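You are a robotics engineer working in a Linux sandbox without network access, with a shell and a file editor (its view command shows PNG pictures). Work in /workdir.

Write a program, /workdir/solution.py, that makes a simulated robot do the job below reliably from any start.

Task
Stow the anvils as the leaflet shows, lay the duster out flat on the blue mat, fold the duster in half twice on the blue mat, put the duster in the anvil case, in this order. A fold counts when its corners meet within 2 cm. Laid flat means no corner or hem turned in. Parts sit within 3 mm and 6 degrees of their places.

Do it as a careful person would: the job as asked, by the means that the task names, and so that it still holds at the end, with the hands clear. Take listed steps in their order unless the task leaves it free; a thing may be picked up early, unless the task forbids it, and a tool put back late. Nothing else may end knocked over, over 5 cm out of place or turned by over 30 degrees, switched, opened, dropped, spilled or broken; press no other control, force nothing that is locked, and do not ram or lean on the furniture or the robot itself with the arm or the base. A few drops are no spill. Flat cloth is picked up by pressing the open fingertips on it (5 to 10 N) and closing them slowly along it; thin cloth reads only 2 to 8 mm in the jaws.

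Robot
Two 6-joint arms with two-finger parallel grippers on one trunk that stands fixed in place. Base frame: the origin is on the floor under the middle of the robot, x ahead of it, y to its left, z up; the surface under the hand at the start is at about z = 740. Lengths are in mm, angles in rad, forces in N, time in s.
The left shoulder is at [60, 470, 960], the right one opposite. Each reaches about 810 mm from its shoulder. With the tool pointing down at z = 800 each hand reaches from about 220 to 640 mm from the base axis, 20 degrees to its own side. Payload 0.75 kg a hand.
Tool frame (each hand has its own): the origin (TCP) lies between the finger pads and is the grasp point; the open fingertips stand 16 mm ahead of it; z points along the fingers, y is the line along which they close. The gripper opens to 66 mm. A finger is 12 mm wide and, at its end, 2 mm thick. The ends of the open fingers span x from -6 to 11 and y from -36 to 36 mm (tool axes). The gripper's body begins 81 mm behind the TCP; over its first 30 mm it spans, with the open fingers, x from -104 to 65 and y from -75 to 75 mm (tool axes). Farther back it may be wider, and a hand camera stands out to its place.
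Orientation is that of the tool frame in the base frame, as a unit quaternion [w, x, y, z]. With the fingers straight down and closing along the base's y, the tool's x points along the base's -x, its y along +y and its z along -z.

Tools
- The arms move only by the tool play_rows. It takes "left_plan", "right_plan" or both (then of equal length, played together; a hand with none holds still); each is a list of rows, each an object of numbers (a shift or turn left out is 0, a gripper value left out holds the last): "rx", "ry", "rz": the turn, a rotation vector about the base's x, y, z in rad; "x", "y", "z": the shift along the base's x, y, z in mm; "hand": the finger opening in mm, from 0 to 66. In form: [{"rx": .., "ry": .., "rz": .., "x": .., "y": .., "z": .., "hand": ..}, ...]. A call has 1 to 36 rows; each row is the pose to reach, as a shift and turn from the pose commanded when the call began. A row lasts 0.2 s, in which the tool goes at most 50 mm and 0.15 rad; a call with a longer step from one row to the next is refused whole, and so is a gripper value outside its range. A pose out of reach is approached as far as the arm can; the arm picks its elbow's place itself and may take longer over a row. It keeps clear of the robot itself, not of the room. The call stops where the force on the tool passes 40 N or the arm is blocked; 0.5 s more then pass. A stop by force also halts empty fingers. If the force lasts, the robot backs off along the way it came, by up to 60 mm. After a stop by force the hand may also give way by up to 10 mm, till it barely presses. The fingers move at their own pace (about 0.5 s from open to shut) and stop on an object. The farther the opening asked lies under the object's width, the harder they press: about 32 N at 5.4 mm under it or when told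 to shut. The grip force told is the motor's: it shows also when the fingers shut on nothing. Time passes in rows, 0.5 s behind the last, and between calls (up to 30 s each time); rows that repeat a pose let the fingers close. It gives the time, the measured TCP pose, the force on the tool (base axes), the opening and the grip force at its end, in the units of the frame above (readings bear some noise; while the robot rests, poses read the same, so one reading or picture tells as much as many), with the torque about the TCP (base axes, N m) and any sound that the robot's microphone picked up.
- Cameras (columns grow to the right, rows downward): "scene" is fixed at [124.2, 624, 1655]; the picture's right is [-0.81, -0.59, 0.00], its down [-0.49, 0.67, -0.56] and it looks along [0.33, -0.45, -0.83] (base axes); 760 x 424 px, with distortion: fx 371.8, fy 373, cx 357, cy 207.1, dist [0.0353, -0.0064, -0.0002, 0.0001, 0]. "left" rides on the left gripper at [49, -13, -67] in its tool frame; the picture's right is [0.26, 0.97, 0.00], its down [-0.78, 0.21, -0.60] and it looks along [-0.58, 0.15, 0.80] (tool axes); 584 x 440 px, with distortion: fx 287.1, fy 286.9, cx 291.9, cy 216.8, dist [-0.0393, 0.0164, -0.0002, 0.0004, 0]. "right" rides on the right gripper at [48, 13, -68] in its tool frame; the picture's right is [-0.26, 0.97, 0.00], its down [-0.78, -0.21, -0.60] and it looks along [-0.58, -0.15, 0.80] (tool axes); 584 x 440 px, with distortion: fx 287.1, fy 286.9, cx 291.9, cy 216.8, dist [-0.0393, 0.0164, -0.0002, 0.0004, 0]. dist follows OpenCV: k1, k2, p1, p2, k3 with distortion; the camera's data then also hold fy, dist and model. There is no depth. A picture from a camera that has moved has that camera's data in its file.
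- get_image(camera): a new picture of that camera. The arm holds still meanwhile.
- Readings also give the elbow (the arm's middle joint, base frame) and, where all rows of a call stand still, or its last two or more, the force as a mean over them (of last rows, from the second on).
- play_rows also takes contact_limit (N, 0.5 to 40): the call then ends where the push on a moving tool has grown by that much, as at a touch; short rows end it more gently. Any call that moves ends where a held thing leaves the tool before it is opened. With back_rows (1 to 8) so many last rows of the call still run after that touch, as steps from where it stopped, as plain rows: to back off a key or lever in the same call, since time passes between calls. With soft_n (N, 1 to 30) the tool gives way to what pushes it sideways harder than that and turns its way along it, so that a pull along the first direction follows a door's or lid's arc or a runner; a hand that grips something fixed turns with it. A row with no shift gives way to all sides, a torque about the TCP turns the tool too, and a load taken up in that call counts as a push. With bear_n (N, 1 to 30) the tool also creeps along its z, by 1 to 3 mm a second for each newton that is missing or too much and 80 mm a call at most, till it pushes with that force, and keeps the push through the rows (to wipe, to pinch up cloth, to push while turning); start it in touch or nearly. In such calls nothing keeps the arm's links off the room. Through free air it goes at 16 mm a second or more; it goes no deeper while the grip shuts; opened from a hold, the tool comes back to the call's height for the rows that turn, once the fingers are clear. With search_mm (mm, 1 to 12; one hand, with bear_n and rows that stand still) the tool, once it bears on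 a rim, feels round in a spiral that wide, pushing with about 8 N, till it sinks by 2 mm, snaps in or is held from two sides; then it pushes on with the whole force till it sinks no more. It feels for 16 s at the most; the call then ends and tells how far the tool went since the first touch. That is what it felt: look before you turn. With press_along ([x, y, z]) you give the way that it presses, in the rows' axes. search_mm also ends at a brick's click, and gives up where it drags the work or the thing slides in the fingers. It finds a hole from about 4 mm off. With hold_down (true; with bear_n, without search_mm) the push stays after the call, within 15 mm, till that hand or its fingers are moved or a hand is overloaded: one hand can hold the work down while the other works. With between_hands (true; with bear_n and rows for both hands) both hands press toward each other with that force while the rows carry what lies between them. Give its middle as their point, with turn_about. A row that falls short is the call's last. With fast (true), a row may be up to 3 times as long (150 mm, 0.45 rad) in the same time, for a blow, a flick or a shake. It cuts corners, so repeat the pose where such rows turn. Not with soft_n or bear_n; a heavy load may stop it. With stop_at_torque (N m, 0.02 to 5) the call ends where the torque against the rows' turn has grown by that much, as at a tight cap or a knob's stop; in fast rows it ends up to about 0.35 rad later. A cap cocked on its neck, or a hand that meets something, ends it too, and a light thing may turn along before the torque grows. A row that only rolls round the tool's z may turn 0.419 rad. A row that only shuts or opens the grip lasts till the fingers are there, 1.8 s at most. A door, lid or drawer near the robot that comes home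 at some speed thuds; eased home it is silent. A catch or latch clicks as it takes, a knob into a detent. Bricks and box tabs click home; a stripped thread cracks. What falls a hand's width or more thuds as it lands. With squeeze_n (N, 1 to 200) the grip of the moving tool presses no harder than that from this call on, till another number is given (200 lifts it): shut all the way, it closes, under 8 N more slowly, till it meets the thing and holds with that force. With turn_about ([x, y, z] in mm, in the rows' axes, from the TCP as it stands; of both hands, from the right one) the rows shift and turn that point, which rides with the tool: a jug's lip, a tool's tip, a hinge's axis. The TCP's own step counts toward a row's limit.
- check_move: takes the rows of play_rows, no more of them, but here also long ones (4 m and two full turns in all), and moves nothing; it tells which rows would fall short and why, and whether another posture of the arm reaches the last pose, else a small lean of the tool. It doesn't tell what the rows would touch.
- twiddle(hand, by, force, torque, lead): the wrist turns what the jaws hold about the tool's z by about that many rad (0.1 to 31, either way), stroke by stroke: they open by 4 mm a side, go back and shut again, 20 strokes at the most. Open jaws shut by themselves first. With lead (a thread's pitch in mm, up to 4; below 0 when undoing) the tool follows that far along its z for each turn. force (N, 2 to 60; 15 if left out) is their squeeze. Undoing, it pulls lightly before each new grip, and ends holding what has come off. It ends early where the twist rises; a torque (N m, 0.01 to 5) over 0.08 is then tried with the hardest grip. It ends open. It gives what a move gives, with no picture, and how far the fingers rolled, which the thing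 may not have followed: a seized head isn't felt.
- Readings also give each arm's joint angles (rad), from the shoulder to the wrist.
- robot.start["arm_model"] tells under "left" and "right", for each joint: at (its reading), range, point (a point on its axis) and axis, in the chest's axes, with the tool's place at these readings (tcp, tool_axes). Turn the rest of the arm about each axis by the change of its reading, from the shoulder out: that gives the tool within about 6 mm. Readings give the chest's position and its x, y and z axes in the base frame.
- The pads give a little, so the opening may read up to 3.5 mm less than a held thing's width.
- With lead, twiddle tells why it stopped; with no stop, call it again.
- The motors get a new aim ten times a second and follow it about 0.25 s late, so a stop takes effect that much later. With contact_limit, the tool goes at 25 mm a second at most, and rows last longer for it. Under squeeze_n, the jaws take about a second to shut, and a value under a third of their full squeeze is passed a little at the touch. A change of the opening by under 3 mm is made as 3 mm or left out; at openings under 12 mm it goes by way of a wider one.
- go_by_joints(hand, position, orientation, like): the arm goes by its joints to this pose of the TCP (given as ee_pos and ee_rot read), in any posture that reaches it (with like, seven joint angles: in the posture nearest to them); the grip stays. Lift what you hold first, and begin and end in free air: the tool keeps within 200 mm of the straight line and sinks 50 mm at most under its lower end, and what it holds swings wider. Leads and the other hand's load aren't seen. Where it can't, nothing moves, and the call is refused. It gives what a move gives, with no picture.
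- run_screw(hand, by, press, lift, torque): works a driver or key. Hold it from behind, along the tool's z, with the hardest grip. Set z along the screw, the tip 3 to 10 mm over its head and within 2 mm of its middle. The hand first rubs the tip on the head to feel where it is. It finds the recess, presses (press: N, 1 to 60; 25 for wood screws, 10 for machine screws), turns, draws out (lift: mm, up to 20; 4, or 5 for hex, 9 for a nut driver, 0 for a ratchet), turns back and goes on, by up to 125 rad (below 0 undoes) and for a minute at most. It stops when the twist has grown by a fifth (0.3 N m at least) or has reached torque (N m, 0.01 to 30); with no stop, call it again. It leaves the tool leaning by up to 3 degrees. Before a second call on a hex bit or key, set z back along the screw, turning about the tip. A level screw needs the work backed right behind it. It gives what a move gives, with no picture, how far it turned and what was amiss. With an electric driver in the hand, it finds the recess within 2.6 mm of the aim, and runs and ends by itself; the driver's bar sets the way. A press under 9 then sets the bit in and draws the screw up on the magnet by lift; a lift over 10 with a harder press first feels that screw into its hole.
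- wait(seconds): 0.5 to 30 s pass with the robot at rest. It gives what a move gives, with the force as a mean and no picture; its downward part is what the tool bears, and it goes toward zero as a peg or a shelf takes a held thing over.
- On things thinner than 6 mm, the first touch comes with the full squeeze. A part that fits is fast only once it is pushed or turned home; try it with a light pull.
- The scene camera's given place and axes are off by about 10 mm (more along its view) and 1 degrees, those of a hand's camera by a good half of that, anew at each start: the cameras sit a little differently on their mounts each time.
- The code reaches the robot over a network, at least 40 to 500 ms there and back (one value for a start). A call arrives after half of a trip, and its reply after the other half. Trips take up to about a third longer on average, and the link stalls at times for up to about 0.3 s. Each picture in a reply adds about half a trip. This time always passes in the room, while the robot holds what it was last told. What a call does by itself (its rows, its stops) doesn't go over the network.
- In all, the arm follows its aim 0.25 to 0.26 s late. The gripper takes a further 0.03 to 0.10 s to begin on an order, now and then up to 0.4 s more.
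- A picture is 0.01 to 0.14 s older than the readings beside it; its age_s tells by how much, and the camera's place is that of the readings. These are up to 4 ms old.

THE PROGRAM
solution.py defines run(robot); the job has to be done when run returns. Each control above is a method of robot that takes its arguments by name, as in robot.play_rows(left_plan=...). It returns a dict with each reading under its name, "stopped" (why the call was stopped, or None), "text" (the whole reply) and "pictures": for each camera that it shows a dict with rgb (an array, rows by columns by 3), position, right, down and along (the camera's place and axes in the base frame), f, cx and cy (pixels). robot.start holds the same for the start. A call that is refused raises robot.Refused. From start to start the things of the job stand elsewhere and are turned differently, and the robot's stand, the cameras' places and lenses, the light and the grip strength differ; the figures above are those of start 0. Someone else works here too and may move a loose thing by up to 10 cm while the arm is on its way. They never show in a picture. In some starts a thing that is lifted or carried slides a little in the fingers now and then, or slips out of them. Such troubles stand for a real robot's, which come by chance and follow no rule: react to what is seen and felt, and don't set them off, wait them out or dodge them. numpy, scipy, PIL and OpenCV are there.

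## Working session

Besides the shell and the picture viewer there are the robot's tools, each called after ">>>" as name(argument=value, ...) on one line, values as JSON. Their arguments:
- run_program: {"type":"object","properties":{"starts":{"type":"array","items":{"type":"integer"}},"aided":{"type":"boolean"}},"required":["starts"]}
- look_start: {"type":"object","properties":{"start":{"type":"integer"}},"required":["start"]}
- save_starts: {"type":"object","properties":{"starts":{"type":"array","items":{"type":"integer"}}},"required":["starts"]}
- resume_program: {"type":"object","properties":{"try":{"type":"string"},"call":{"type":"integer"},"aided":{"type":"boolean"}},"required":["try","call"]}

Start 0 reads:
clock: 0.0
left_ee_pos: [383.2, 352.5, 1087.3]
left_ee_rot: [-0.007, 0.001, 1.0, 0.002]
left_force: [-0.2, 0.0, 0.6]
left_moment: [0.03, 0.07, 0.02]
left_finger_gap: 65.9
left_grasp_force: 0.1
left_joint angles: [0.347, -0.038, 0.0, 1.525, 0.002, 1.669, 0.346]
left_elbow: [105.1, 454.3, 1262.0]
right_ee_pos: [284.0, -48.6, 1052.6]
right_ee_rot: [-0.004, -0.003, 1.0, -0.007]
right_force: [-0.4, -0.1, 0.3]
right_moment: [-0.02, -0.05, 0.0]
right_finger_gap: 65.9
right_grasp_force: 0.1
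right_joint angles: [1.082, 0.452, 0.0, 0.958, 0.002, 1.749, 1.077]
right_elbow: [147.3, -306.9, 1204.0]
chest position: [-0.0, 0.0, 959.9]
chest axes: [[1.0, 0.0004, 0.0], [-0.0004, 1.0, 0.0], [0.0, 0.0, 1.0]]
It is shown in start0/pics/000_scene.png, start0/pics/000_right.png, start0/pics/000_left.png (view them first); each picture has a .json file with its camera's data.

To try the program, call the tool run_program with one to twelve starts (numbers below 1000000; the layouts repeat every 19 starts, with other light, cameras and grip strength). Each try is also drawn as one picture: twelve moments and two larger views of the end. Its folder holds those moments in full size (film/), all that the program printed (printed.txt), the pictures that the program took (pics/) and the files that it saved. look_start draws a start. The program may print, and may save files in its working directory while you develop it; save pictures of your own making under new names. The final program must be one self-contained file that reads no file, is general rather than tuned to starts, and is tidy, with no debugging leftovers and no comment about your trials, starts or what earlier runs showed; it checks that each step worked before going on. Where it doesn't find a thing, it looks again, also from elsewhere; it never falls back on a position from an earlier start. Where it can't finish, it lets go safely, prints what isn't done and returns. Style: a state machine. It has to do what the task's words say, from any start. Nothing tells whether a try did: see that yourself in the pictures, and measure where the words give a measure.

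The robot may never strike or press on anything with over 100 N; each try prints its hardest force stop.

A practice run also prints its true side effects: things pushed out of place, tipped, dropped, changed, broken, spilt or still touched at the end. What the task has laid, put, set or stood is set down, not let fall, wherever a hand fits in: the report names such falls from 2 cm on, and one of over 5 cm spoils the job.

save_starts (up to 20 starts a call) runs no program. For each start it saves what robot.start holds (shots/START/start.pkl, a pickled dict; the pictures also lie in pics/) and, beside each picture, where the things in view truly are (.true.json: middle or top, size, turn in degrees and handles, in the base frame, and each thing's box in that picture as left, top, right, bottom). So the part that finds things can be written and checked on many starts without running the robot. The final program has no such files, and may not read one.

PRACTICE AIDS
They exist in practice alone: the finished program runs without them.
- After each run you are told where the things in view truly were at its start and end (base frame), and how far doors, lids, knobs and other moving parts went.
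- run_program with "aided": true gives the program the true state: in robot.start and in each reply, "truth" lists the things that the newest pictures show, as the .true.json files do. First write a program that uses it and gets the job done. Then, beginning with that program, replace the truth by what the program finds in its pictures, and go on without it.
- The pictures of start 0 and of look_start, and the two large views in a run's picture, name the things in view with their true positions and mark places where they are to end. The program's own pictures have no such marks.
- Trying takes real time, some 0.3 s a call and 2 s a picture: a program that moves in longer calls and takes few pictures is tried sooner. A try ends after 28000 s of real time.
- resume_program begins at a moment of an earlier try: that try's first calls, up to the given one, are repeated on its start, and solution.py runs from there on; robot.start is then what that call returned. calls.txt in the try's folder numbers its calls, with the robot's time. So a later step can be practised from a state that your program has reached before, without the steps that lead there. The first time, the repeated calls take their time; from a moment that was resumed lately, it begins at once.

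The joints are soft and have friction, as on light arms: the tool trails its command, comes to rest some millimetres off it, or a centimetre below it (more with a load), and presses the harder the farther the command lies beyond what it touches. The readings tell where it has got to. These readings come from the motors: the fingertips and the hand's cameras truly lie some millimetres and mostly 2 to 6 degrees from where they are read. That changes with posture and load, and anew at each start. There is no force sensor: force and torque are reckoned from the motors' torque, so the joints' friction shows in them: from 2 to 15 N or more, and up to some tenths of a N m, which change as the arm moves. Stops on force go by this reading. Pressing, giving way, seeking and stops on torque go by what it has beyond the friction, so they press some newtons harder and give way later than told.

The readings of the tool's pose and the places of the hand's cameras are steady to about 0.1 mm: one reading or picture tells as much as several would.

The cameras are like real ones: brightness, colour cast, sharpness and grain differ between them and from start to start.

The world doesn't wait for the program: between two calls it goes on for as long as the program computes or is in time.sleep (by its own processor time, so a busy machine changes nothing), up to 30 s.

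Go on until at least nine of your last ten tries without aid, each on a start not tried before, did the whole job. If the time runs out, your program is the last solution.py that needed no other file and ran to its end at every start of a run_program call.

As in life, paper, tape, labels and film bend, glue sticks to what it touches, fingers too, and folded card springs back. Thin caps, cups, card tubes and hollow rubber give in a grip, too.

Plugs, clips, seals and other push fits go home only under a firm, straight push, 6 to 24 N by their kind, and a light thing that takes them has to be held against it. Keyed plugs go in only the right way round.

```bash
cd /workdir; ls -laR . | head -50; cat start0/pics/*.json; nproc; free -g; python3 -c "import cv2, numpy, scipy; print(cv2.__version__, numpy.__version__, scipy.__version__)"; python3 --version
```

```text
.:
total 16
drwxr-xr-x  4 agent agent 4096 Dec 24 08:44 .
drwxr-xr-x 22 root  root  4096 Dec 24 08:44 ..
drwxr-xr-x  2 agent agent 4096 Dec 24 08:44 pics
drwxr-xr-x  3 agent agent 4096 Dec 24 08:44 start0

./pics:
total 8
drwxr-xr-x 2 agent agent 4096 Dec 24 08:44 .
drwxr-xr-x 4 agent agent 4096 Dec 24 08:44 ..

./start0:
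total 12
drwxr-xr-x 3 agent agent 4096 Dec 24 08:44 .
drwxr-xr-x 4 agent agent 4096 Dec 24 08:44 ..
drwxr-xr-x 2 agent agent 4096 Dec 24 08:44 pics

./start0/pics:
total 1064
drwxr-xr-x 2 agent agent   4096 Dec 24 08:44 .
drwxr-xr-x 3 agent agent   4096 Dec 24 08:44 ..
-rw-r--r-- 1 agent agent    274 Jan  1  1970 000_left.json
-rw-r--r-- 1 agent agent 372332 Jan  1  1970 000_left.png
-rw-r--r-- 1 agent agent    276 Jan  1  1970 000_right.json
-rw-r--r-- 1 agent agent 270860 Jan  1  1970 000_right.png
-rw-r--r-- 1 agent agent    274 Jan  1  1970 000_scene.json
-rw-r--r-- 1 agent agent 420138 Jan  1  1970 000_scene.png
{"position": [334.9, 340.2, 1155.8], "right": [-0.2551, 0.9669, 0.0064], "down": [0.7838, 0.2029, 0.587], "along": [0.5662, 0.1548, -0.8096], "f": 287.1, "cx": 291.9, "cy": 216.8, "fy": 286.9, "dist": [-0.0393, 0.0164, -0.0002, 0.0004, 0], "model": "radial", "age_s": 0.043}{"position": [238.0, -35.2, 1120.9], "right": [0.2513, 0.9677, -0.0162], "down": [0.781, -0.1929, 0.5939], "along": [0.5717, -0.1619, -0.8044], "f": 287.1, "cx": 291.9, "cy": 216.8, "fy": 286.9, "dist": [-0.0393, 0.0164, -0.0002, 0.0004, 0], "model": "radial", "age_s": 0.047}{"position": [124.2, 624.0, 1655.0], "right": [-0.8096, -0.587, 0.0], "down": [-0.4865, 0.671, -0.5595], "along": [0.3284, -0.4529, -0.8288], "f": 371.8, "cx": 357.0, "cy": 207.1, "fy": 373.0, "dist": [0.0353, -0.0064, -0.0002, 0.0001, 0], "model": "radial", "age_s": 0.073}2
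               total        used        free      shared  buff/cache   available
Mem:               3           0           3           0           0           3
Swap:              0           0           0
4.12.0 2.3.5 1.16.1
Python 3.13.15
```

View /workdir/start0/pics/000_scene.png

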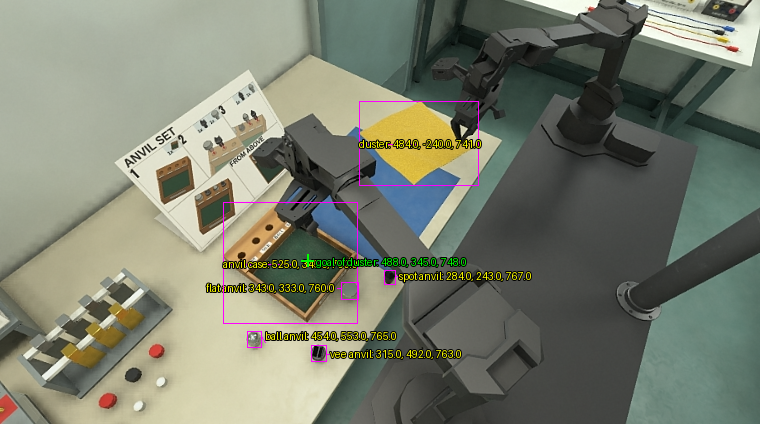

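View /workdir/start0/pics/000_right.png

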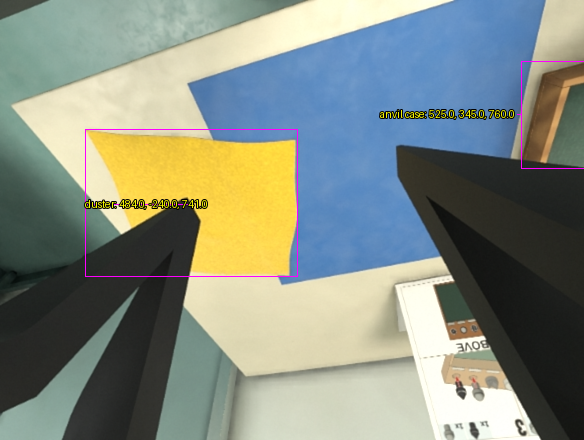

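View /workdir/start0/pics/000_left.png

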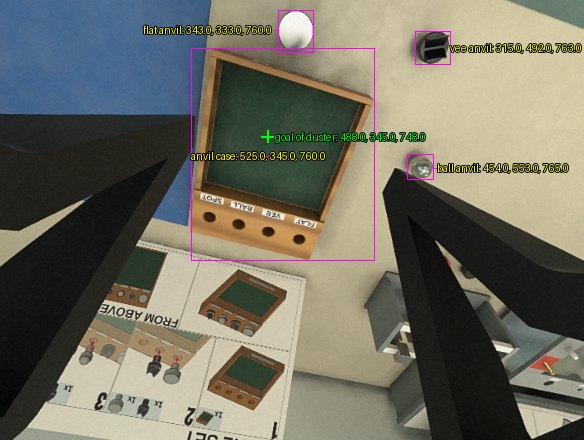

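>>> save_starts(starts=[0,1,2,3,4,5,6,7,8,9,10,11,12,13,14,15,16,17,18])

```text
shots/0: start.pkl, pics/000_scene.true.json, pics/000_right.true.json, pics/000_left.true.json
shots/1: start.pkl, pics/000_scene.true.json, pics/000_right.true.json, pics/000_left.true.json
shots/2: start.pkl, pics/000_scene.true.json, pics/000_right.true.json, pics/000_left.true.json
shots/3: start.pkl, pics/000_scene.true.json, pics/000_right.true.json, pics/000_left.true.json
shots/4: start.pkl, pics/000_scene.true.json, pics/000_right.true.json, pics/000_left.true.json
shots/5: start.pkl, pics/000_scene.true.json, pics/000_right.true.json, pics/000_left.true.json
shots/6: start.pkl, pics/000_scene.true.json, pics/000_right.true.json, pics/000_left.true.json
shots/7: start.pkl, pics/000_scene.true.json, pics/000_right.true.json, pics/000_left.true.json
shots/8: start.pkl, pics/000_scene.true.json, pics/000_right.true.json, pics/000_left.true.json
shots/9: start.pkl, pics/000_scene.true.json, pics/000_right.true.json, pics/000_left.true.json
shots/10: start.pkl, pics/000_scene.true.json, pics/000_right.true.json, pics/000_left.true.json
shots/11: start.pkl, pics/000_scene.true.json, pics/000_right.true.json, pics/000_left.true.json
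shots/12: start.pkl, pics/000_scene.true.json, pics/000_right.true.json, pics/000_left.true.json
shots/13: start.pkl, pics/000_scene.true.json, pics/000_right.true.json, pics/000_left.true.json
shots/14: start.pkl, pics/000_scene.true.json, pics/000_right.true.json, pics/000_left.true.json
shots/15: start.pkl, pics/000_scene.true.json, pics/000_right.true.json, pics/000_left.true.json
shots/16: start.pkl, pics/000_scene.true.json, pics/000_right.true.json, pics/000_left.true.json
shots/17: start.pkl, pics/000_scene.true.json, pics/000_right.true.json, pics/000_left.true.json
shots/18: start.pkl, pics/000_scene.true.json, pics/000_right.true.json, pics/000_left.true.json
```

```bash
cd /workdir; ls -R shots/0; cat shots/0/pics/*.true.json; python3 -c "
import pickle
d=pickle.load(open('shots/0/start.pkl','rb'))
for k,v in d.items():
    if k=='pictures':
        for c,p in v.items(): print(c,{a:(b if a!='rgb' else b.shape) for a,b in p.items()})
    else: print(k,repr(v))
"
```

```text
shots/0:
pics
start.pkl

shots/0/pics:
000_left.json
000_left.png
000_left.true.json
000_right.json
000_right.png
000_right.true.json
000_scene.json
000_scene.png
000_scene.true.json
{"time_s": 0.0, "things": [{"name": "flat anvil", "centre": [343.0, 333.0, 760.0], "size": [40.0, 40.0, 40.0], "yaw": -102.0, "tilt": 0, "foot_top_z": [740.0, 780.0], "box": [278, 10, 313, 52]}, {"name": "vee anvil", "centre": [315.0, 492.0, 763.0], "size": [33.0, 33.0, 47.0], "yaw": 25.0, "tilt": 0, "foot_top_z": [740.0, 787.0], "box": [415, 31, 450, 64]}, {"name": "ball anvil", "centre": [454.0, 553.0, 765.0], "size": [30.0, 30.0, 51.0], "yaw": -93.0, "tilt": 0, "foot_top_z": [740.0, 791.0], "box": [407, 154, 433, 179]}, {"name": "spot anvil", "centre": [284.0, 243.0, 767.0], "size": [28.0, 28.0, 54.0], "yaw":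 -85.0, "tilt": 0, "foot_top_z": [740.0, 794.0]}, {"name": "duster", "centre": [484.0, -240.0, 741.0], "corners": [[300.0, -336.0, 741.0], [569.0, -420.0, 742.0], [658.0, -151.0, 743.0], [390.0, -67.0, 743.0]], "top_z": 744.0, "own_corners": [[300.0, -336.0, 741.0], [569.0, -420.0, 742.0], [658.0, -151.0, 743.0], [390.0, -67.0, 743.0]], "lies_open": 1.0}, {"name": "blue mat", "top": [485.0, 25.0, 742.0], "size": [400.0, 400.0], "yaw": -90.0}, {"name": "anvil case", "top": [488.0, 345.0, 748.0], "size": [190.0, 184.0], "yaw": -90.0}, {"name": "anvil case", "centre": [525.0, 345.0, 760.0], "size": [208.0, 276.0, 40.0], "yaw": -90.0, "tilt": 0, "foot_top_z": [740.0, 780.0], "box": [191, 48, 374, 260]}]}{"time_s": 0.0, "things": [{"name": "flat anvil", "centre": [343.0, 333.0, 760.0], "size": [40.0, 40.0, 40.0], "yaw": -102.0, "tilt": 0, "foot_top_z": [740.0, 780.0]}, {"name": "vee anvil", "centre": [315.0, 492.0, 763.0], "size": [33.0, 33.0, 47.0], "yaw": 25.0, "tilt": 0, "foot_top_z": [740.0, 787.0]}, {"name": "ball anvil", "centre": [454.0, 553.0, 765.0], "size": [30.0, 30.0, 51.0], "yaw": -93.0, "tilt": 0, "foot_top_z": [740.0, 791.0]}, {"name": "spot anvil", "centre": [284.0, 243.0, 767.0], "size": [28.0, 28.0, 54.0], "yaw": -85.0, "tilt": 0, "foot_top_z": [740.0, 794.0]}, {"name": "duster", "centre": [484.0, -240.0, 741.0], "corners": [[300.0, -336.0, 741.0], [569.0, -420.0, 742.0], [658.0, -151.0, 743.0], [390.0, -67.0, 743.0]], "top_z": 744.0, "own_corners": [[300.0, -336.0, 741.0], [569.0, -420.0, 742.0], [658.0, -151.0, 743.0], [390.0, -67.0, 743.0]], "lies_open": 1.0, "box": [85, 129, 297, 276]}, {"name": "blue mat", "top": [485.0, 25.0, 742.0], "size": [400.0, 400.0], "yaw": -90.0}, {"name": "anvil case", "top": [488.0, 345.0, 748.0], "size": [190.0, 184.0], "yaw":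 -90.0}, {"name": "anvil case", "centre": [525.0, 345.0, 760.0], "size": [208.0, 276.0, 40.0], "yaw": -90.0, "tilt": 0, "foot_top_z": [740.0, 780.0], "box": [521, 61, 590, 168]}]}{"time_s": 0.0, "things": [{"name": "flat anvil", "centre": [343.0, 333.0, 760.0], "size": [40.0, 40.0, 40.0], "yaw": -102.0, "tilt": 0, "foot_top_z": [740.0, 780.0], "box": [341, 282, 358, 299]}, {"name": "vee anvil", "centre": [315.0, 492.0, 763.0], "size": [33.0, 33.0, 47.0], "yaw": 25.0, "tilt": 0, "foot_top_z": [740.0, 787.0], "box": [311, 345, 326, 361]}, {"name": "ball anvil", "centre": [454.0, 553.0, 765.0], "size": [30.0, 30.0, 51.0], "yaw": -93.0, "tilt": 0, "foot_top_z": [740.0, 791.0], "box": [247, 331, 261, 347]}, {"name": "spot anvil", "centre": [284.0, 243.0, 767.0], "size": [28.0, 28.0, 54.0], "yaw": -85.0, "tilt": 0, "foot_top_z": [740.0, 794.0], "box": [384, 270, 395, 284]}, {"name": "duster", "centre": [484.0, -240.0, 741.0], "corners": [[300.0, -336.0, 741.0], [569.0, -420.0, 742.0], [658.0, -151.0, 743.0], [390.0, -67.0, 743.0]], "top_z": 744.0, "own_corners": [[300.0, -336.0, 741.0], [569.0, -420.0, 742.0], [658.0, -151.0, 743.0], [390.0, -67.0, 743.0]], "lies_open": 1.0, "box": [359, 101, 478, 185]}, {"name": "blue mat", "top": [485.0, 25.0, 742.0], "size": [400.0, 400.0], "yaw": -90.0}, {"name": "anvil case", "top": [488.0, 345.0, 748.0], "size": [190.0, 184.0], "yaw": -90.0}, {"name": "anvil case", "centre": [525.0, 345.0, 760.0], "size": [208.0, 276.0, 40.0], "yaw": -90.0, "tilt": 0, "foot_top_z": [740.0, 780.0], "box": [223, 202, 357, 323]}]}stopped None
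text 'clock: 0.0\nleft_ee_pos: [383.2, 352.5, 1087.3]\nleft_ee_rot: [-0.007, 0.001, 1.0, 0.002]\nleft_force: [-0.2, 0.0, 0.6]\nleft_moment: [0.03, 0.07, 0.02]\nleft_finger_gap: 65.9\nleft_grasp_force: 0.1\nleft_joint angles: [0.347, -0.038, 0.0, 1.525, 0.002, 1.669, 0.346]\nleft_elbow: [105.1, 454.3, 1262.0]\nright_ee_pos: [284.0, -48.6, 1052.6]\nright_ee_rot: [-0.004, -0.003, 1.0, -0.007]\nright_force: [-0.4, -0.1, 0.3]\nright_moment: [-0.02, -0.05, 0.0]\nright_finger_gap: 65.9\nright_grasp_force: 0.1\nright_joint angles: [1.082, 0.452, 0.0, 0.958, 0.002, 1.749, 1.077]\nright_elbow: [147.3, -306.9, 1204.0]\nchest position: [-0.0, 0.0, 959.9]\nchest axes: [[1.0, 0.0004, 0.0], [-0.0004, 1.0, 0.0], [0.0, 0.0, 1.0]]'
clock 0.0
left_ee_pos [383.2, 352.5, 1087.3]
left_ee_rot [-0.007, 0.001, 1.0, 0.002]
left_force [-0.2, 0.0, 0.6]
left_moment [0.03, 0.07, 0.02]
left_finger_gap 65.9
left_grasp_force 0.1
left_joint angles [0.347, -0.038, 0.0, 1.525, 0.002, 1.669, 0.346]
left_elbow [105.1, 454.3, 1262.0]
right_ee_pos [284.0, -48.6, 1052.6]
right_ee_rot [-0.004, -0.003, 1.0, -0.007]
right_force [-0.4, -0.1, 0.3]
right_moment [-0.02, -0.05, 0.0]
right_finger_gap 65.9
right_grasp_force 0.1
right_joint angles [1.082, 0.452, 0.0, 0.958, 0.002, 1.749, 1.077]
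right_elbow [147.3, -306.9, 1204.0]
chest position [-0.0, 0.0, 959.9]
chest axes [[1.0, 0.0004, 0.0], [-0.0004, 1.0, 0.0], [0.0, 0.0, 1.0]]
scene {'position': array([ 124.2,  624. , 1655. ]), 'right': array([-0.8096, -0.587 ,  0.    ]), 'down': array([-0.4865,  0.671 , -0.5595]), 'along': array([ 0.3284, -0.4529, -0.8288]), 'f': 371.8, 'cx': 357.0, 'cy': 207.1, 'fy': 373.0, 'dist': array([ 0.0353, -0.0064, -0.0002,  0.0001,  0.    ]), 'model': 'radial', 'age_s': 0.073, 'rgb': (424, 760, 3)}
right {'position': array([ 238. ,  -35.2, 1120.9]), 'right': array([ 0.2513,  0.9677, -0.0162]), 'down': array([ 0.781 , -0.1929,  0.5939]), 'along': array([ 0.5717, -0.1619, -0.8044]), 'f': 287.1, 'cx': 291.9, 'cy': 216.8, 'fy': 286.9, 'dist': array([-0.0393,  0.0164, -0.0002,  0.0004,  0.    ]), 'model': 'radial', 'age_s': 0.047, 'rgb': (440, 584, 3)}
left {'position': array([ 334.9,  340.2, 1155.8]), 'right': array([-0.2551,  0.9669,  0.0064]), 'down': array([0.7838, 0.2029, 0.587 ]), 'along': array([ 0.5662,  0.1548, -0.8096]), 'f': 287.1, 'cx': 291.9, 'cy': 216.8, 'fy': 286.9, 'dist': array([-0.0393,  0.0164, -0.0002,  0.0004,  0.    ]), 'model': 'radial', 'age_s': 0.043, 'rgb': (440, 584, 3)}
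arm_model {'left': {'at': [0.34802, -0.03822, 0.0, 1.52577, 0.00209, 1.66888, 0.34575], 'range': [[-3.05433, 3.05433], [-1.81514, 1.22173], [0.0, 0.0], [0.03491, 3.10669], [-3.05433, 3.05433], [-1.8326, 2.19911], [-3.05433, 3.05433]], 'point': [[60.0, 470.0, -48.0], [60.0, 470.0, 0.0], [60.0, 470.0, 0.0], [105.1, 453.6, 302.1], [292.5, 385.7, 318.7], [386.2, 351.7, 327.0], [384.6, 352.0, 222.3]], 'axis': [[0.0, 0.0, -1.0], [0.3411, 0.94, 0.0], [0.0, 0.0, 0.0], [0.3411, 0.94, 0.0], [-0.9368, 0.3399, -0.0833], [0.3412, 0.94, -0.002], [0.0146, -0.0031, 0.9999]], 'slides': [False, False, False, False, False, False, False], 'tcp': [383.3, 352.3, 127.3], 'tool_axes': [[-0.9999, 0.0017, 0.0138], [0.0018, 1.0, 0.0031], [-0.0138, 0.0031, -0.9999]]}, 'right': {'at': [1.08176, 0.45117, 0.0, 0.95836, 0.00105, 1.74899, 1.07687], 'range': [[-3.05433, 3.05433], [-1.81514, 1.22173], [0.0, 0.0], [0.03491, 3.10669], [-3.05433, 3.05433], [-1.8326, 2.19911], [-3.05433, 3.05433]], 'point': [[60.0, -470.0, -48.1], [60.0, -470.0, 0.0], [60.0, -470.0, 0.0], [146.6, -307.2, 244.0], [239.4, -133.0, 276.1], [285.8, -45.8, 292.2], [284.8, -47.3, 187.5]], 'axis': [[0.0, 0.0, 1.0], [-0.8828, 0.4698, 0.0], [0.0, 0.0, 0.0], [-0.8828, 0.4698, 0.0], [0.4637, 0.8713, 0.1606], [-0.8828, 0.4697, 0.001], [-0.0088, -0.0144, -0.9999]], 'slides': [False, False, False, False, False, False, False], 'tcp': [284.1, -48.7, 92.5], 'tool_axes': [[-1.0, -0.0041, 0.0081], [-0.0042, 0.9999, -0.0144], [-0.008, -0.0144, -0.9999]]}}
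```

```bash
cd /workdir; mkdir -p tmp; cat > tmp/overview.py <<'E'
import pickle,json,numpy as np,cv2
ims=[]
for s in range(19):
    d=pickle.load(open(f'shots/{s}/start.pkl','rb'))
    t=json.load(open(f'shots/{s}/pics/000_scene.true.json'))['things']
    print('==',s,'L',d['left_ee_pos'],'R',d['right_ee_pos'],'chest',d['chest position'],'sh',d['arm_model']['left']['point'][1],'cam',d['pictures']['scene']['position'],d['pictures']['scene']['along'],d['pictures']['scene']['f'],d['pictures']['left']['f'])
    for x in t:
        print('   ',x['name'],x.get('centre',x.get('top')),x.get('size'),x.get('yaw'),x.get('tilt'),x.get('own_corners'),x.get('lies_open'),x.get('top_z'))
    im=d['pictures']['scene']['rgb'][:,:,::-1].copy()
    cv2.putText(im,str(s),(10,30),0,1,(0,0,255),2)
    ims.append(im)
ims.append(ims[0]*0)
for k in range(0,20,4):
    cv2.imwrite(f'tmp/ov{k}.png',np.vstack([np.hstack(ims[k:k+2]),np.hstack(ims[k+2:k+4])]))
E
python3 tmp/overview.py
```

```text
== 0 L [383.2, 352.5, 1087.3] R [284.0, -48.6, 1052.6] chest [-0.0, 0.0, 959.9] sh [60.0, 470.0, 0.0] cam [ 124.2  624.  1655. ] [ 0.3284 -0.4529 -0.8288] 371.8 287.1
    flat anvil [343.0, 333.0, 760.0] [40.0, 40.0, 40.0] -102.0 0 None None None
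    vee anvil [315.0, 492.0, 763.0] [33.0, 33.0, 47.0] 25.0 0 None None None
    ball anvil [454.0, 553.0, 765.0] [30.0, 30.0, 51.0] -93.0 0 None None None
    spot anvil [284.0, 243.0, 767.0] [28.0, 28.0, 54.0] -85.0 0 None None None
    duster [484.0, -240.0, 741.0] None None None [[300.0, -336.0, 741.0], [569.0, -420.0, 742.0], [658.0, -151.0, 743.0], [390.0, -67.0, 743.0]] 1.0 744.0
    blue mat [485.0, 25.0, 742.0] [400.0, 400.0] -90.0 None None None None
    anvil case [488.0, 345.0, 748.0] [190.0, 184.0] -90.0 None None None None
    anvil case [525.0, 345.0, 760.0] [208.0, 276.0, 40.0] -90.0 0 None None None
== 1 L [431.6, 352.6, 1026.6] R [279.2, -71.3, 1088.0] chest [0.0, -0.1, 959.8] sh [60.0, 470.0, 0.0] cam [-168.2 1102.  2121. ] [ 0.3613 -0.5825 -0.7281] 586.0 287.1
    flat anvil [389.0, 484.0, 760.0] [40.0, 40.0, 40.0] -168.0 0 None None None
    vee anvil [293.0, 381.0, 763.0] [33.0, 33.0, 47.0] -87.0 0 None None None
    ball anvil [297.0, 320.0, 765.0] [30.0, 30.0, 51.0] -93.0 0 None None None
    spot anvil [302.0, 257.0, 767.0] [28.0, 28.0, 54.0] 33.0 0 None None None
    duster [490.0, -375.0, 734.0] None None None [[356.0, -469.0, 668.0], [636.0, -471.0, 688.0], [619.0, -232.0, 741.0], [338.0, -255.0, 741.0]] 0.86 745.0
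    blue mat [485.0, -25.0, 742.0] [400.0, 400.0] -90.0 None None None None
    anvil case [488.0, 295.0, 748.0] [190.0, 184.0] -90.0 None None None None
    anvil case [525.0, 295.0, 760.0] [208.0, 276.0, 40.0] -90.0 0 None None None
    brass test panel [697.0, 630.0, 810.0] [38.0, 23.0, 116.0] -90.0 0 None None None
    red terminal nut [620.0, 645.0, 751.0] [28.0, 27.0, 22.0] 90.0 0 None None None
== 2 L [399.8, 282.4, 1052.3] R [283.1, -54.5, 1076.1] chest [0.0, -0.0, 959.9] sh [60.0, 470.0, 0.0] cam [-587.3 -772.6 2083.8] [ 0.5871  0.477  -0.6541] 586.0 287.1
    flat anvil [375.0, 476.0, 760.0] [40.0, 40.0, 40.0] 47.0 0 None None None
    vee anvil [310.0, 388.0, 763.0] [33.0, 33.0, 47.0] 111.0 0 None None None
    ball anvil [336.0, 327.0, 765.0] [30.0, 30.0, 51.0] -102.0 0 None None None
    spot anvil [309.0, 252.0, 767.0] [28.0, 28.0, 54.0] 49.0 0 None None None
    duster [557.0, -354.0, 739.0] None None None [[395.0, -478.0, 727.0], [673.0, -474.0, 687.0], [713.0, -237.0, 741.0], [434.0, -202.0, 743.0]] 0.98 744.0
    blue mat [485.0, -25.0, 742.0] [400.0, 400.0] -90.0 None None None None
    anvil case [488.0, 295.0, 748.0] [190.0, 184.0] -90.0 None None None None
    anvil case [525.0, 295.0, 760.0] [208.0, 276.0, 40.0] -90.0 0 None None None
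== 3 L [402.3, 436.5, 1079.6] R [286.9, 23.7, 957.3] chest [0.1, 0.0, 960.1] sh [60.0, 470.0, 0.0] cam [ 163.6  918.3 1393.7] [ 0.3386 -0.6706 -0.66  ] 566.6 287.1
    flat anvil [303.0, 350.0, 760.0] [40.0, 40.0, 40.0] -96.0 0 None None None
    vee anvil [337.0, 555.0, 763.0] [33.0, 33.0, 47.0] -157.0 0 None None None
    ball anvil [510.0, 568.0, 765.0] [30.0, 30.0, 51.0] 74.0 0 None None None
    spot anvil [321.0, 433.0, 767.0] [28.0, 28.0, 54.0] -15.0 0 None None None
    duster [546.0, -207.0, 741.0] None None None [[472.0, -396.0, 723.0], [729.0, -286.0, 742.0], [618.0, -25.0, 743.0], [361.0, -139.0, 741.0]] 1.0 744.0
    blue mat [485.0, 75.0, 742.0] [400.0, 400.0] -90.0 None None None None
    anvil case [488.0, 395.0, 748.0] [190.0, 184.0] -90.0 None None None None
    anvil case [525.0, 395.0, 760.0] [208.0, 276.0, 40.0] -90.0 0 None None None
== 4 L [333.8, 294.1, 989.3] R [282.6, -55.3, 1063.5] chest [-0.0, 0.1, 960.0] sh [60.0, 470.0, 0.0] cam [-443.8 1194.2 1798.2] [ 0.4895 -0.6516 -0.5796] 586.0 287.1
    flat anvil [436.0, 460.0, 760.0] [40.0, 40.0, 40.0] 37.0 0 None None None
    vee anvil [289.0, 445.0, 763.0] [33.0, 33.0, 47.0] -110.0 0 None None None
    ball anvil [347.0, 379.0, 765.0] [30.0, 30.0, 51.0] 53.0 0 None None None
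    spot anvil [327.0, 255.0, 767.0] [28.0, 28.0, 54.0] 136.0 0 None None None
    duster [493.0, -366.0, 736.0] None None None [[322.0, -475.0, 722.0], [598.0, -470.0, 666.0], [658.0, -262.0, 741.0], [381.0, -207.0, 744.0]] 0.92 744.0
    blue mat [485.0, -25.0, 742.0] [400.0, 400.0] -90.0 None None None None
    anvil case [488.0, 295.0, 748.0] [190.0, 184.0] -90.0 None None None None
    anvil case [525.0, 295.0, 760.0] [208.0, 276.0, 40.0] -90.0 0 None None None
== 5 L [380.8, 170.0, 980.1] R [309.1, -170.7, 1059.1] chest [-0.0, -0.1, 959.8] sh [60.0, 470.0, 0.0] cam [-952.3 1313.1 2005.4] [ 0.6174 -0.6059 -0.5018] 586.0 287.1
    flat anvil [332.0, 171.0, 760.0] [40.0, 40.0, 40.0] -62.0 0 None None None
    vee anvil [402.0, 380.0, 763.0] [33.0, 33.0, 47.0] 86.0 0 None None None
    ball anvil [464.0, 398.0, 765.0] [30.0, 30.0, 51.0] 91.0 0 None None None
    spot anvil [292.0, 108.0, 767.0] [28.0, 28.0, 54.0] -96.0 0 None None None
    duster [427.0, -396.0, 741.0] None None None [[284.0, -545.0, 741.0], [565.0, -539.0, 742.0], [565.0, -256.0, 743.0], [284.0, -261.0, 743.0]] 1.0 744.0
    blue mat [485.0, -125.0, 742.0] [400.0, 400.0] -90.0 None None None None
    anvil case [488.0, 195.0, 748.0] [190.0, 184.0] -90.0 None None None None
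    anvil case [525.0, 195.0, 760.0] [208.0, 276.0, 40.0] -90.0 0 None None None
    leaflet [801.0, 82.0, 873.0] [420.0, 193.0, 265.0] -88.0 0 None None None
== 6 L [323.9, 140.7, 1031.9] R [321.8, -144.4, 1005.4] chest [-0.0, 0.1, 960.2] sh [60.0, 470.0, 0.0] cam [ 402.9 -887.8 1375.8] [ 0.0734  0.8039 -0.5903] 453.7 287.1
    flat anvil [343.0, 164.0, 760.0] [40.0, 40.0, 40.0] -93.0 0 None None None
    vee anvil [349.0, 400.0, 763.0] [33.0, 33.0, 47.0] 170.0 0 None None None
    ball anvil [328.0, 241.0, 765.0] [30.0, 30.0, 51.0] -102.0 0 None None None
    spot anvil [299.0, 110.0, 767.0] [28.0, 28.0, 54.0] -85.0 0 None None None
    duster [524.0, -404.0, 741.0] None None None [[336.0, -491.0, 741.0], [600.0, -587.0, 734.0], [702.0, -324.0, 741.0], [439.0, -227.0, 743.0]] 1.0 744.0
    blue mat [485.0, -125.0, 742.0] [400.0, 400.0] -90.0 None None None None
    anvil case [488.0, 195.0, 748.0] [190.0, 184.0] -90.0 None None None None
    anvil case [525.0, 195.0, 760.0] [208.0, 276.0, 40.0] -90.0 0 None None None
== 7 L [418.3, 331.9, 980.5] R [342.4, -79.7, 1003.2] chest [0.0, 0.2, 959.9] sh [60.0, 470.0, 0.0] cam [  394.6 -1084.1  1568. ] [ 0.0648  0.8243 -0.5625] 586.0 287.1
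    flat anvil [291.0, 264.0, 760.0] [40.0, 40.0, 40.0] -109.0 0 None None None
    vee anvil [445.0, 455.0, 763.0] [33.0, 33.0, 47.0] -130.0 0 None None None
    ball anvil [340.0, 328.0, 765.0] [30.0, 30.0, 51.0] 49.0 0 None None None
    spot anvil [307.0, 194.0, 767.0] [28.0, 28.0, 54.0] -101.0 0 None None None
    duster [468.0, -336.0, 740.0] None None None [[348.0, -487.0, 708.0], [625.0, -459.0, 742.0], [584.0, -179.0, 743.0], [306.0, -224.0, 743.0]] 1.0 744.0
    blue mat [485.0, -25.0, 742.0] [400.0, 400.0] -90.0 None None None None
    anvil case [488.0, 295.0, 748.0] [190.0, 184.0] -90.0 None None None None
    anvil case [525.0, 295.0, 760.0] [208.0, 276.0, 40.0] -90.0 0 None None None
    red terminal nut [620.0, 645.0, 751.0] [28.0, 27.0, 22.0] 90.0 0 None None None
    brass test panel [697.0, 630.0, 810.0] [38.0, 23.0, 116.0] -90.0 0 None None None
    end cap [560.0, 680.0, 749.0] [18.0, 18.0, 18.0] 90.0 0 None None None
== 8 L [335.3, 109.9, 1012.1] R [369.9, -192.7, 1003.3] chest [-0.2, 0.0, 960.0] sh [60.0, 470.0, 0.0] cam [ 286.4  504.  1660.2] [ 0.2257 -0.4949 -0.8391] 362.7 287.1
    flat anvil [300.0, 152.0, 760.0] [40.0, 40.0, 40.0] -82.0 0 None None None
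    vee anvil [372.0, 379.0, 763.0] [33.0, 33.0, 47.0] -30.0 0 None None None
    ball anvil [335.0, 251.0, 765.0] [30.0, 30.0, 51.0] 136.0 0 None None None
    spot anvil [295.0, 94.0, 767.0] [28.0, 28.0, 54.0] 74.0 0 None None None
    duster [537.0, -457.0, 738.0] None None None [[441.0, -576.0, 667.0], [709.0, -558.0, 742.0], [630.0, -286.0, 743.0], [361.0, -370.0, 741.0]] 0.96 745.0
    blue mat [485.0, -125.0, 742.0] [400.0, 400.0] -90.0 None None None None
    anvil case [488.0, 195.0, 748.0] [190.0, 184.0] -90.0 None None None None
    anvil case [525.0, 195.0, 760.0] [208.0, 276.0, 40.0] -90.0 0 None None None
== 9 L [347.7, 288.8, 1000.6] R [279.9, -69.6, 1075.4] chest [0.0, 0.1, 960.1] sh [60.0, 470.0, 0.0] cam [-318.  -729.2 1665.6] [ 0.5693  0.5649 -0.5973] 586.0 287.1
    flat anvil [342.0, 278.0, 760.0] [40.0, 40.0, 40.0] -99.0 0 None None None
    vee anvil [309.0, 382.0, 763.0] [33.0, 33.0, 47.0] 5.0 0 None None None
    ball anvil [470.0, 454.0, 765.0] [30.0, 30.0, 51.0] 21.0 0 None None None
    spot anvil [347.0, 214.0, 767.0] [28.0, 28.0, 54.0] -99.0 0 None None None
    duster [445.0, -344.0, 740.0] None None None [[287.0, -476.0, 734.0], [566.0, -481.0, 705.0], [597.0, -221.0, 744.0], [317.0, -195.0, 743.0]] 1.0 744.0
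    blue mat [485.0, -25.0, 742.0] [400.0, 400.0] -90.0 None None None None
    anvil case [488.0, 295.0, 748.0] [190.0, 184.0] -90.0 None None None None
    anvil case [525.0, 295.0, 760.0] [208.0, 276.0, 40.0] -90.0 0 None None None
== 10 L [340.4, 243.0, 1090.0] R [283.1, -53.8, 1053.5] chest [-0.1, -0.1, 960.2] sh [60.0, 470.0, 0.0] cam [-138.5  807.7 1823.4] [ 0.4202 -0.5624 -0.7121] 586.0 287.1
    flat anvil [314.0, 291.0, 760.0] [40.0, 40.0, 40.0] 90.0 0 None None None
    vee anvil [487.0, 513.0, 763.0] [33.0, 33.0, 47.0] -97.0 0 None None None
    ball anvil [331.0, 349.0, 765.0] [30.0, 30.0, 51.0] -163.0 0 None None None
    spot anvil [402.0, 444.0, 767.0] [28.0, 28.0, 54.0] 95.0 0 None None None
    duster [520.0, -275.0, 741.0] None None None [[395.0, -440.0, 741.0], [674.0, -402.0, 742.0], [641.0, -121.0, 743.0], [362.0, -158.0, 743.0]] 1.0 744.0
    blue mat [485.0, -25.0, 742.0] [400.0, 400.0] -90.0 None None None None
    anvil case [488.0, 295.0, 748.0] [190.0, 184.0] -90.0 None None None None
    anvil case [525.0, 295.0, 760.0] [208.0, 276.0, 40.0] -90.0 0 None None None
== 11 L [426.0, 377.6, 988.1] R [350.2, -39.2, 1011.9] chest [-0.0, 0.1, 960.0] sh [60.0, 470.0, 0.0] cam [  75.3 -766.1 1805.7] [ 0.2745  0.6422 -0.7157] 577.9 287.1
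    flat anvil [415.0, 562.0, 760.0] [40.0, 40.0, 40.0] 56.0 0 None None None
    vee anvil [343.0, 468.0, 763.0] [33.0, 33.0, 47.0] -107.0 0 None None None
    ball anvil [346.0, 268.0, 765.0] [30.0, 30.0, 51.0] 86.0 0 None None None
    spot anvil [280.0, 283.0, 767.0] [28.0, 28.0, 54.0] 21.0 0 None None None
    duster [440.0, -310.0, 738.0] None None None [[270.0, -426.0, 729.0], [547.0, -422.0, 675.0], [602.0, -202.0, 741.0], [325.0, -152.0, 743.0]] 0.96 744.0
    blue mat [485.0, 25.0, 742.0] [400.0, 400.0] -90.0 None None None None
    anvil case [488.0, 345.0, 748.0] [190.0, 184.0] -90.0 None None None None
    anvil case [525.0, 345.0, 760.0] [208.0, 276.0, 40.0] -90.0 0 None None None
    brass test panel [697.0, 680.0, 810.0] [38.0, 23.0, 116.0] -90.0 0 None None None
    red terminal nut [620.0, 695.0, 751.0] [28.0, 27.0, 22.0] 90.0 0 None None None
    end cap [560.0, 730.0, 749.0] [18.0, 18.0, 18.0] 90.0 0 None None None
== 12 L [316.3, 157.0, 1033.5] R [321.1, -146.9, 1025.3] chest [-0.1, -0.0, 960.1] sh [60.0, 470.0, 0.0] cam [ 418.4  839.1 1407.4] [ 0.     -0.8106 -0.5857] 445.0 287.1
    flat anvil [311.0, 203.0, 760.0] [40.0, 40.0, 40.0] -113.0 0 None None None
    vee anvil [361.0, 377.0, 763.0] [33.0, 33.0, 47.0] -47.0 0 None None None
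    ball anvil [484.0, 415.0, 765.0] [30.0, 30.0, 51.0] 87.0 0 None None None
    spot anvil [315.0, 99.0, 767.0] [28.0, 28.0, 54.0] -71.0 0 None None None
    duster [481.0, -409.0, 741.0] None None None [[334.0, -554.0, 741.0], [616.0, -556.0, 742.0], [623.0, -273.0, 743.0], [341.0, -270.0, 743.0]] 1.0 744.0
    blue mat [485.0, -125.0, 742.0] [400.0, 400.0] -90.0 None None None None
    anvil case [488.0, 195.0, 748.0] [190.0, 184.0] -90.0 None None None None
    anvil case [525.0, 195.0, 760.0] [208.0, 276.0, 40.0] -90.0 0 None None None
== 13 L [359.7, 211.3, 988.4] R [339.7, -93.2, 1015.5] chest [0.0, 0.1, 959.8] sh [60.0, 470.0, 0.0] cam [  97.6 -775.5 1914.5] [ 0.2423  0.5582 -0.7935] 586.0 287.1
    flat anvil [312.0, 223.0, 760.0] [40.0, 40.0, 40.0] -93.0 0 None None None
    vee anvil [310.0, 330.0, 763.0] [33.0, 33.0, 47.0] 54.0 0 None None None
    ball anvil [324.0, 406.0, 765.0] [30.0, 30.0, 51.0] -50.0 0 None None None
    spot anvil [292.0, 152.0, 767.0] [28.0, 28.0, 54.0] -79.0 0 None None None
    duster [540.0, -427.0, 734.0] None None None [[354.0, -520.0, 733.0], [618.0, -519.0, 637.0], [718.0, -351.0, 741.0], [452.0, -257.0, 745.0]] 0.88 745.0
    blue mat [485.0, -75.0, 742.0] [400.0, 400.0] -90.0 None None None None
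    anvil case [488.0, 245.0, 748.0] [190.0, 184.0] -90.0 None None None None
    anvil case [525.0, 245.0, 760.0] [208.0, 276.0, 40.0] -90.0 0 None None None
== 14 L [266.4, 112.3, 1079.3] R [361.2, -208.8, 1047.1] chest [-0.0, -0.1, 960.2] sh [60.0, 470.0, 0.0] cam [ 159.6  664.1 1513.1] [ 0.2915 -0.6144 -0.7332] 455.9 287.1
    flat anvil [290.0, 165.0, 760.0] [40.0, 40.0, 40.0] -98.0 0 None None None
    vee anvil [392.0, 418.0, 763.0] [33.0, 33.0, 47.0] 86.0 0 None None None
    ball anvil [300.0, 245.0, 765.0] [30.0, 30.0, 51.0] -101.0 0 None None None
    spot anvil [346.0, 164.0, 767.0] [28.0, 28.0, 54.0] -105.0 0 None None None
    duster [553.0, -424.0, 740.0] None None None [[365.0, -511.0, 741.0], [629.0, -587.0, 703.0], [732.0, -344.0, 741.0], [468.0, -247.0, 743.0]] 1.0 744.0
    blue mat [485.0, -125.0, 742.0] [400.0, 400.0] -90.0 None None None None
    anvil case [488.0, 195.0, 748.0] [190.0, 184.0] -90.0 None None None None
    anvil case [525.0, 195.0, 760.0] [208.0, 276.0, 40.0] -90.0 0 None None None
== 15 L [306.1, 176.1, 1080.6] R [281.3, -63.1, 1053.0] chest [-0.2, -0.1, 959.9] sh [60.0, 470.0, 0.0] cam [-153.3 1329.5 1867.2] [ 0.3593 -0.7214 -0.592 ] 586.0 287.1
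    flat anvil [382.0, 478.0, 760.0] [40.0, 40.0, 40.0] -124.0 0 None None None
    vee anvil [306.0, 382.0, 763.0] [33.0, 33.0, 47.0] -98.0 0 None None None
    ball anvil [312.0, 297.0, 765.0] [30.0, 30.0, 51.0] -10.0 0 None None None
    spot anvil [345.0, 242.0, 767.0] [28.0, 28.0, 54.0] -94.0 0 None None None
    duster [437.0, -294.0, 741.0] None None None [[254.0, -390.0, 741.0], [523.0, -475.0, 741.0], [613.0, -206.0, 743.0], [344.0, -121.0, 743.0]] 1.0 744.0
    blue mat [485.0, -25.0, 742.0] [400.0, 400.0] -90.0 None None None None
    anvil case [488.0, 295.0, 748.0] [190.0, 184.0] -90.0 None None None None
    anvil case [525.0, 295.0, 760.0] [208.0, 276.0, 40.0] -90.0 0 None None None
== 16 L [344.8, 236.1, 1038.1] R [281.4, -64.8, 1081.3] chest [0.1, -0.2, 960.1] sh [60.0, 470.0, 0.0] cam [ 329.7 -743.8 1451.2] [ 0.1055  0.7501 -0.6528] 445.3 287.1
    flat anvil [348.0, 309.0, 760.0] [40.0, 40.0, 40.0] -92.0 0 None None None
    vee anvil [470.0, 465.0, 763.0] [33.0, 33.0, 47.0] -107.0 0 None None None
    ball anvil [310.0, 400.0, 765.0] [30.0, 30.0, 51.0] -49.0 0 None None None
    spot anvil [354.0, 219.0, 767.0] [28.0, 28.0, 54.0] -111.0 0 None None None
    duster [484.0, -308.0, 741.0] None None None [[316.0, -428.0, 741.0], [594.0, -475.0, 741.0], [645.0, -196.0, 743.0], [368.0, -149.0, 743.0]] 1.0 744.0
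    blue mat [485.0, -25.0, 742.0] [400.0, 400.0] -90.0 None None None None
    anvil case [488.0, 295.0, 748.0] [190.0, 184.0] -90.0 None None None None
    anvil case [525.0, 295.0, 760.0] [208.0, 276.0, 40.0] -90.0 0 None None None
== 17 L [357.5, 215.8, 1031.4] R [277.0, -79.9, 1067.7] chest [-0.1, -0.1, 960.0] sh [60.0, 470.0, 0.0] cam [-626.6 1441.4 2273. ] [ 0.474  -0.6201 -0.6251] 586.0 287.1
    flat anvil [307.0, 267.0, 760.0] [40.0, 40.0, 40.0] -108.0 0 None None None
    vee anvil [317.0, 395.0, 763.0] [33.0, 33.0, 47.0] 34.0 0 None None None
    ball anvil [460.0, 499.0, 765.0] [30.0, 30.0, 51.0] -53.0 0 None None None
    spot anvil [298.0, 194.0, 767.0] [28.0, 28.0, 54.0] 86.0 0 None None None
    duster [494.0, -379.0, 733.0] None None None [[318.0, -471.0, 713.0], [590.0, -468.0, 644.0], [664.0, -286.0, 741.0], [390.0, -219.0, 744.0]] 0.86 745.0
    blue mat [485.0, -25.0, 742.0] [400.0, 400.0] -90.0 None None None None
    anvil case [488.0, 295.0, 748.0] [190.0, 184.0] -90.0 None None None None
    anvil case [525.0, 295.0, 760.0] [208.0, 276.0, 40.0] -90.0 0 None None None
== 18 L [330.4, 255.7, 1067.9] R [276.3, -81.9, 1065.1] chest [0.1, 0.0, 960.1] sh [60.0, 470.0, 0.0] cam [ 397.3 -674.9 1519.1] [ 0.1395  0.6828 -0.7172] 410.0 287.1
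    flat anvil [304.0, 293.0, 760.0] [40.0, 40.0, 40.0] -167.0 0 None None None
    vee anvil [318.0, 435.0, 763.0] [33.0, 33.0, 47.0] -145.0 0 None None None
    ball anvil [399.0, 440.0, 765.0] [30.0, 30.0, 51.0] 133.0 0 None None None
    spot anvil [320.0, 232.0, 767.0] [28.0, 28.0, 54.0] -116.0 0 None None None
    duster [464.0, -344.0, 739.0] None None None [[270.0, -417.0, 741.0], [524.0, -475.0, 670.0], [649.0, -280.0, 741.0], [393.0, -161.0, 743.0]] 1.0 744.0
    blue mat [485.0, -25.0, 742.0] [400.0, 400.0] -90.0 None None None None
    anvil case [488.0, 295.0, 748.0] [190.0, 184.0] -90.0 None None None None
    anvil case [525.0, 295.0, 760.0] [208.0, 276.0, 40.0] -90.0 0 None None None
```

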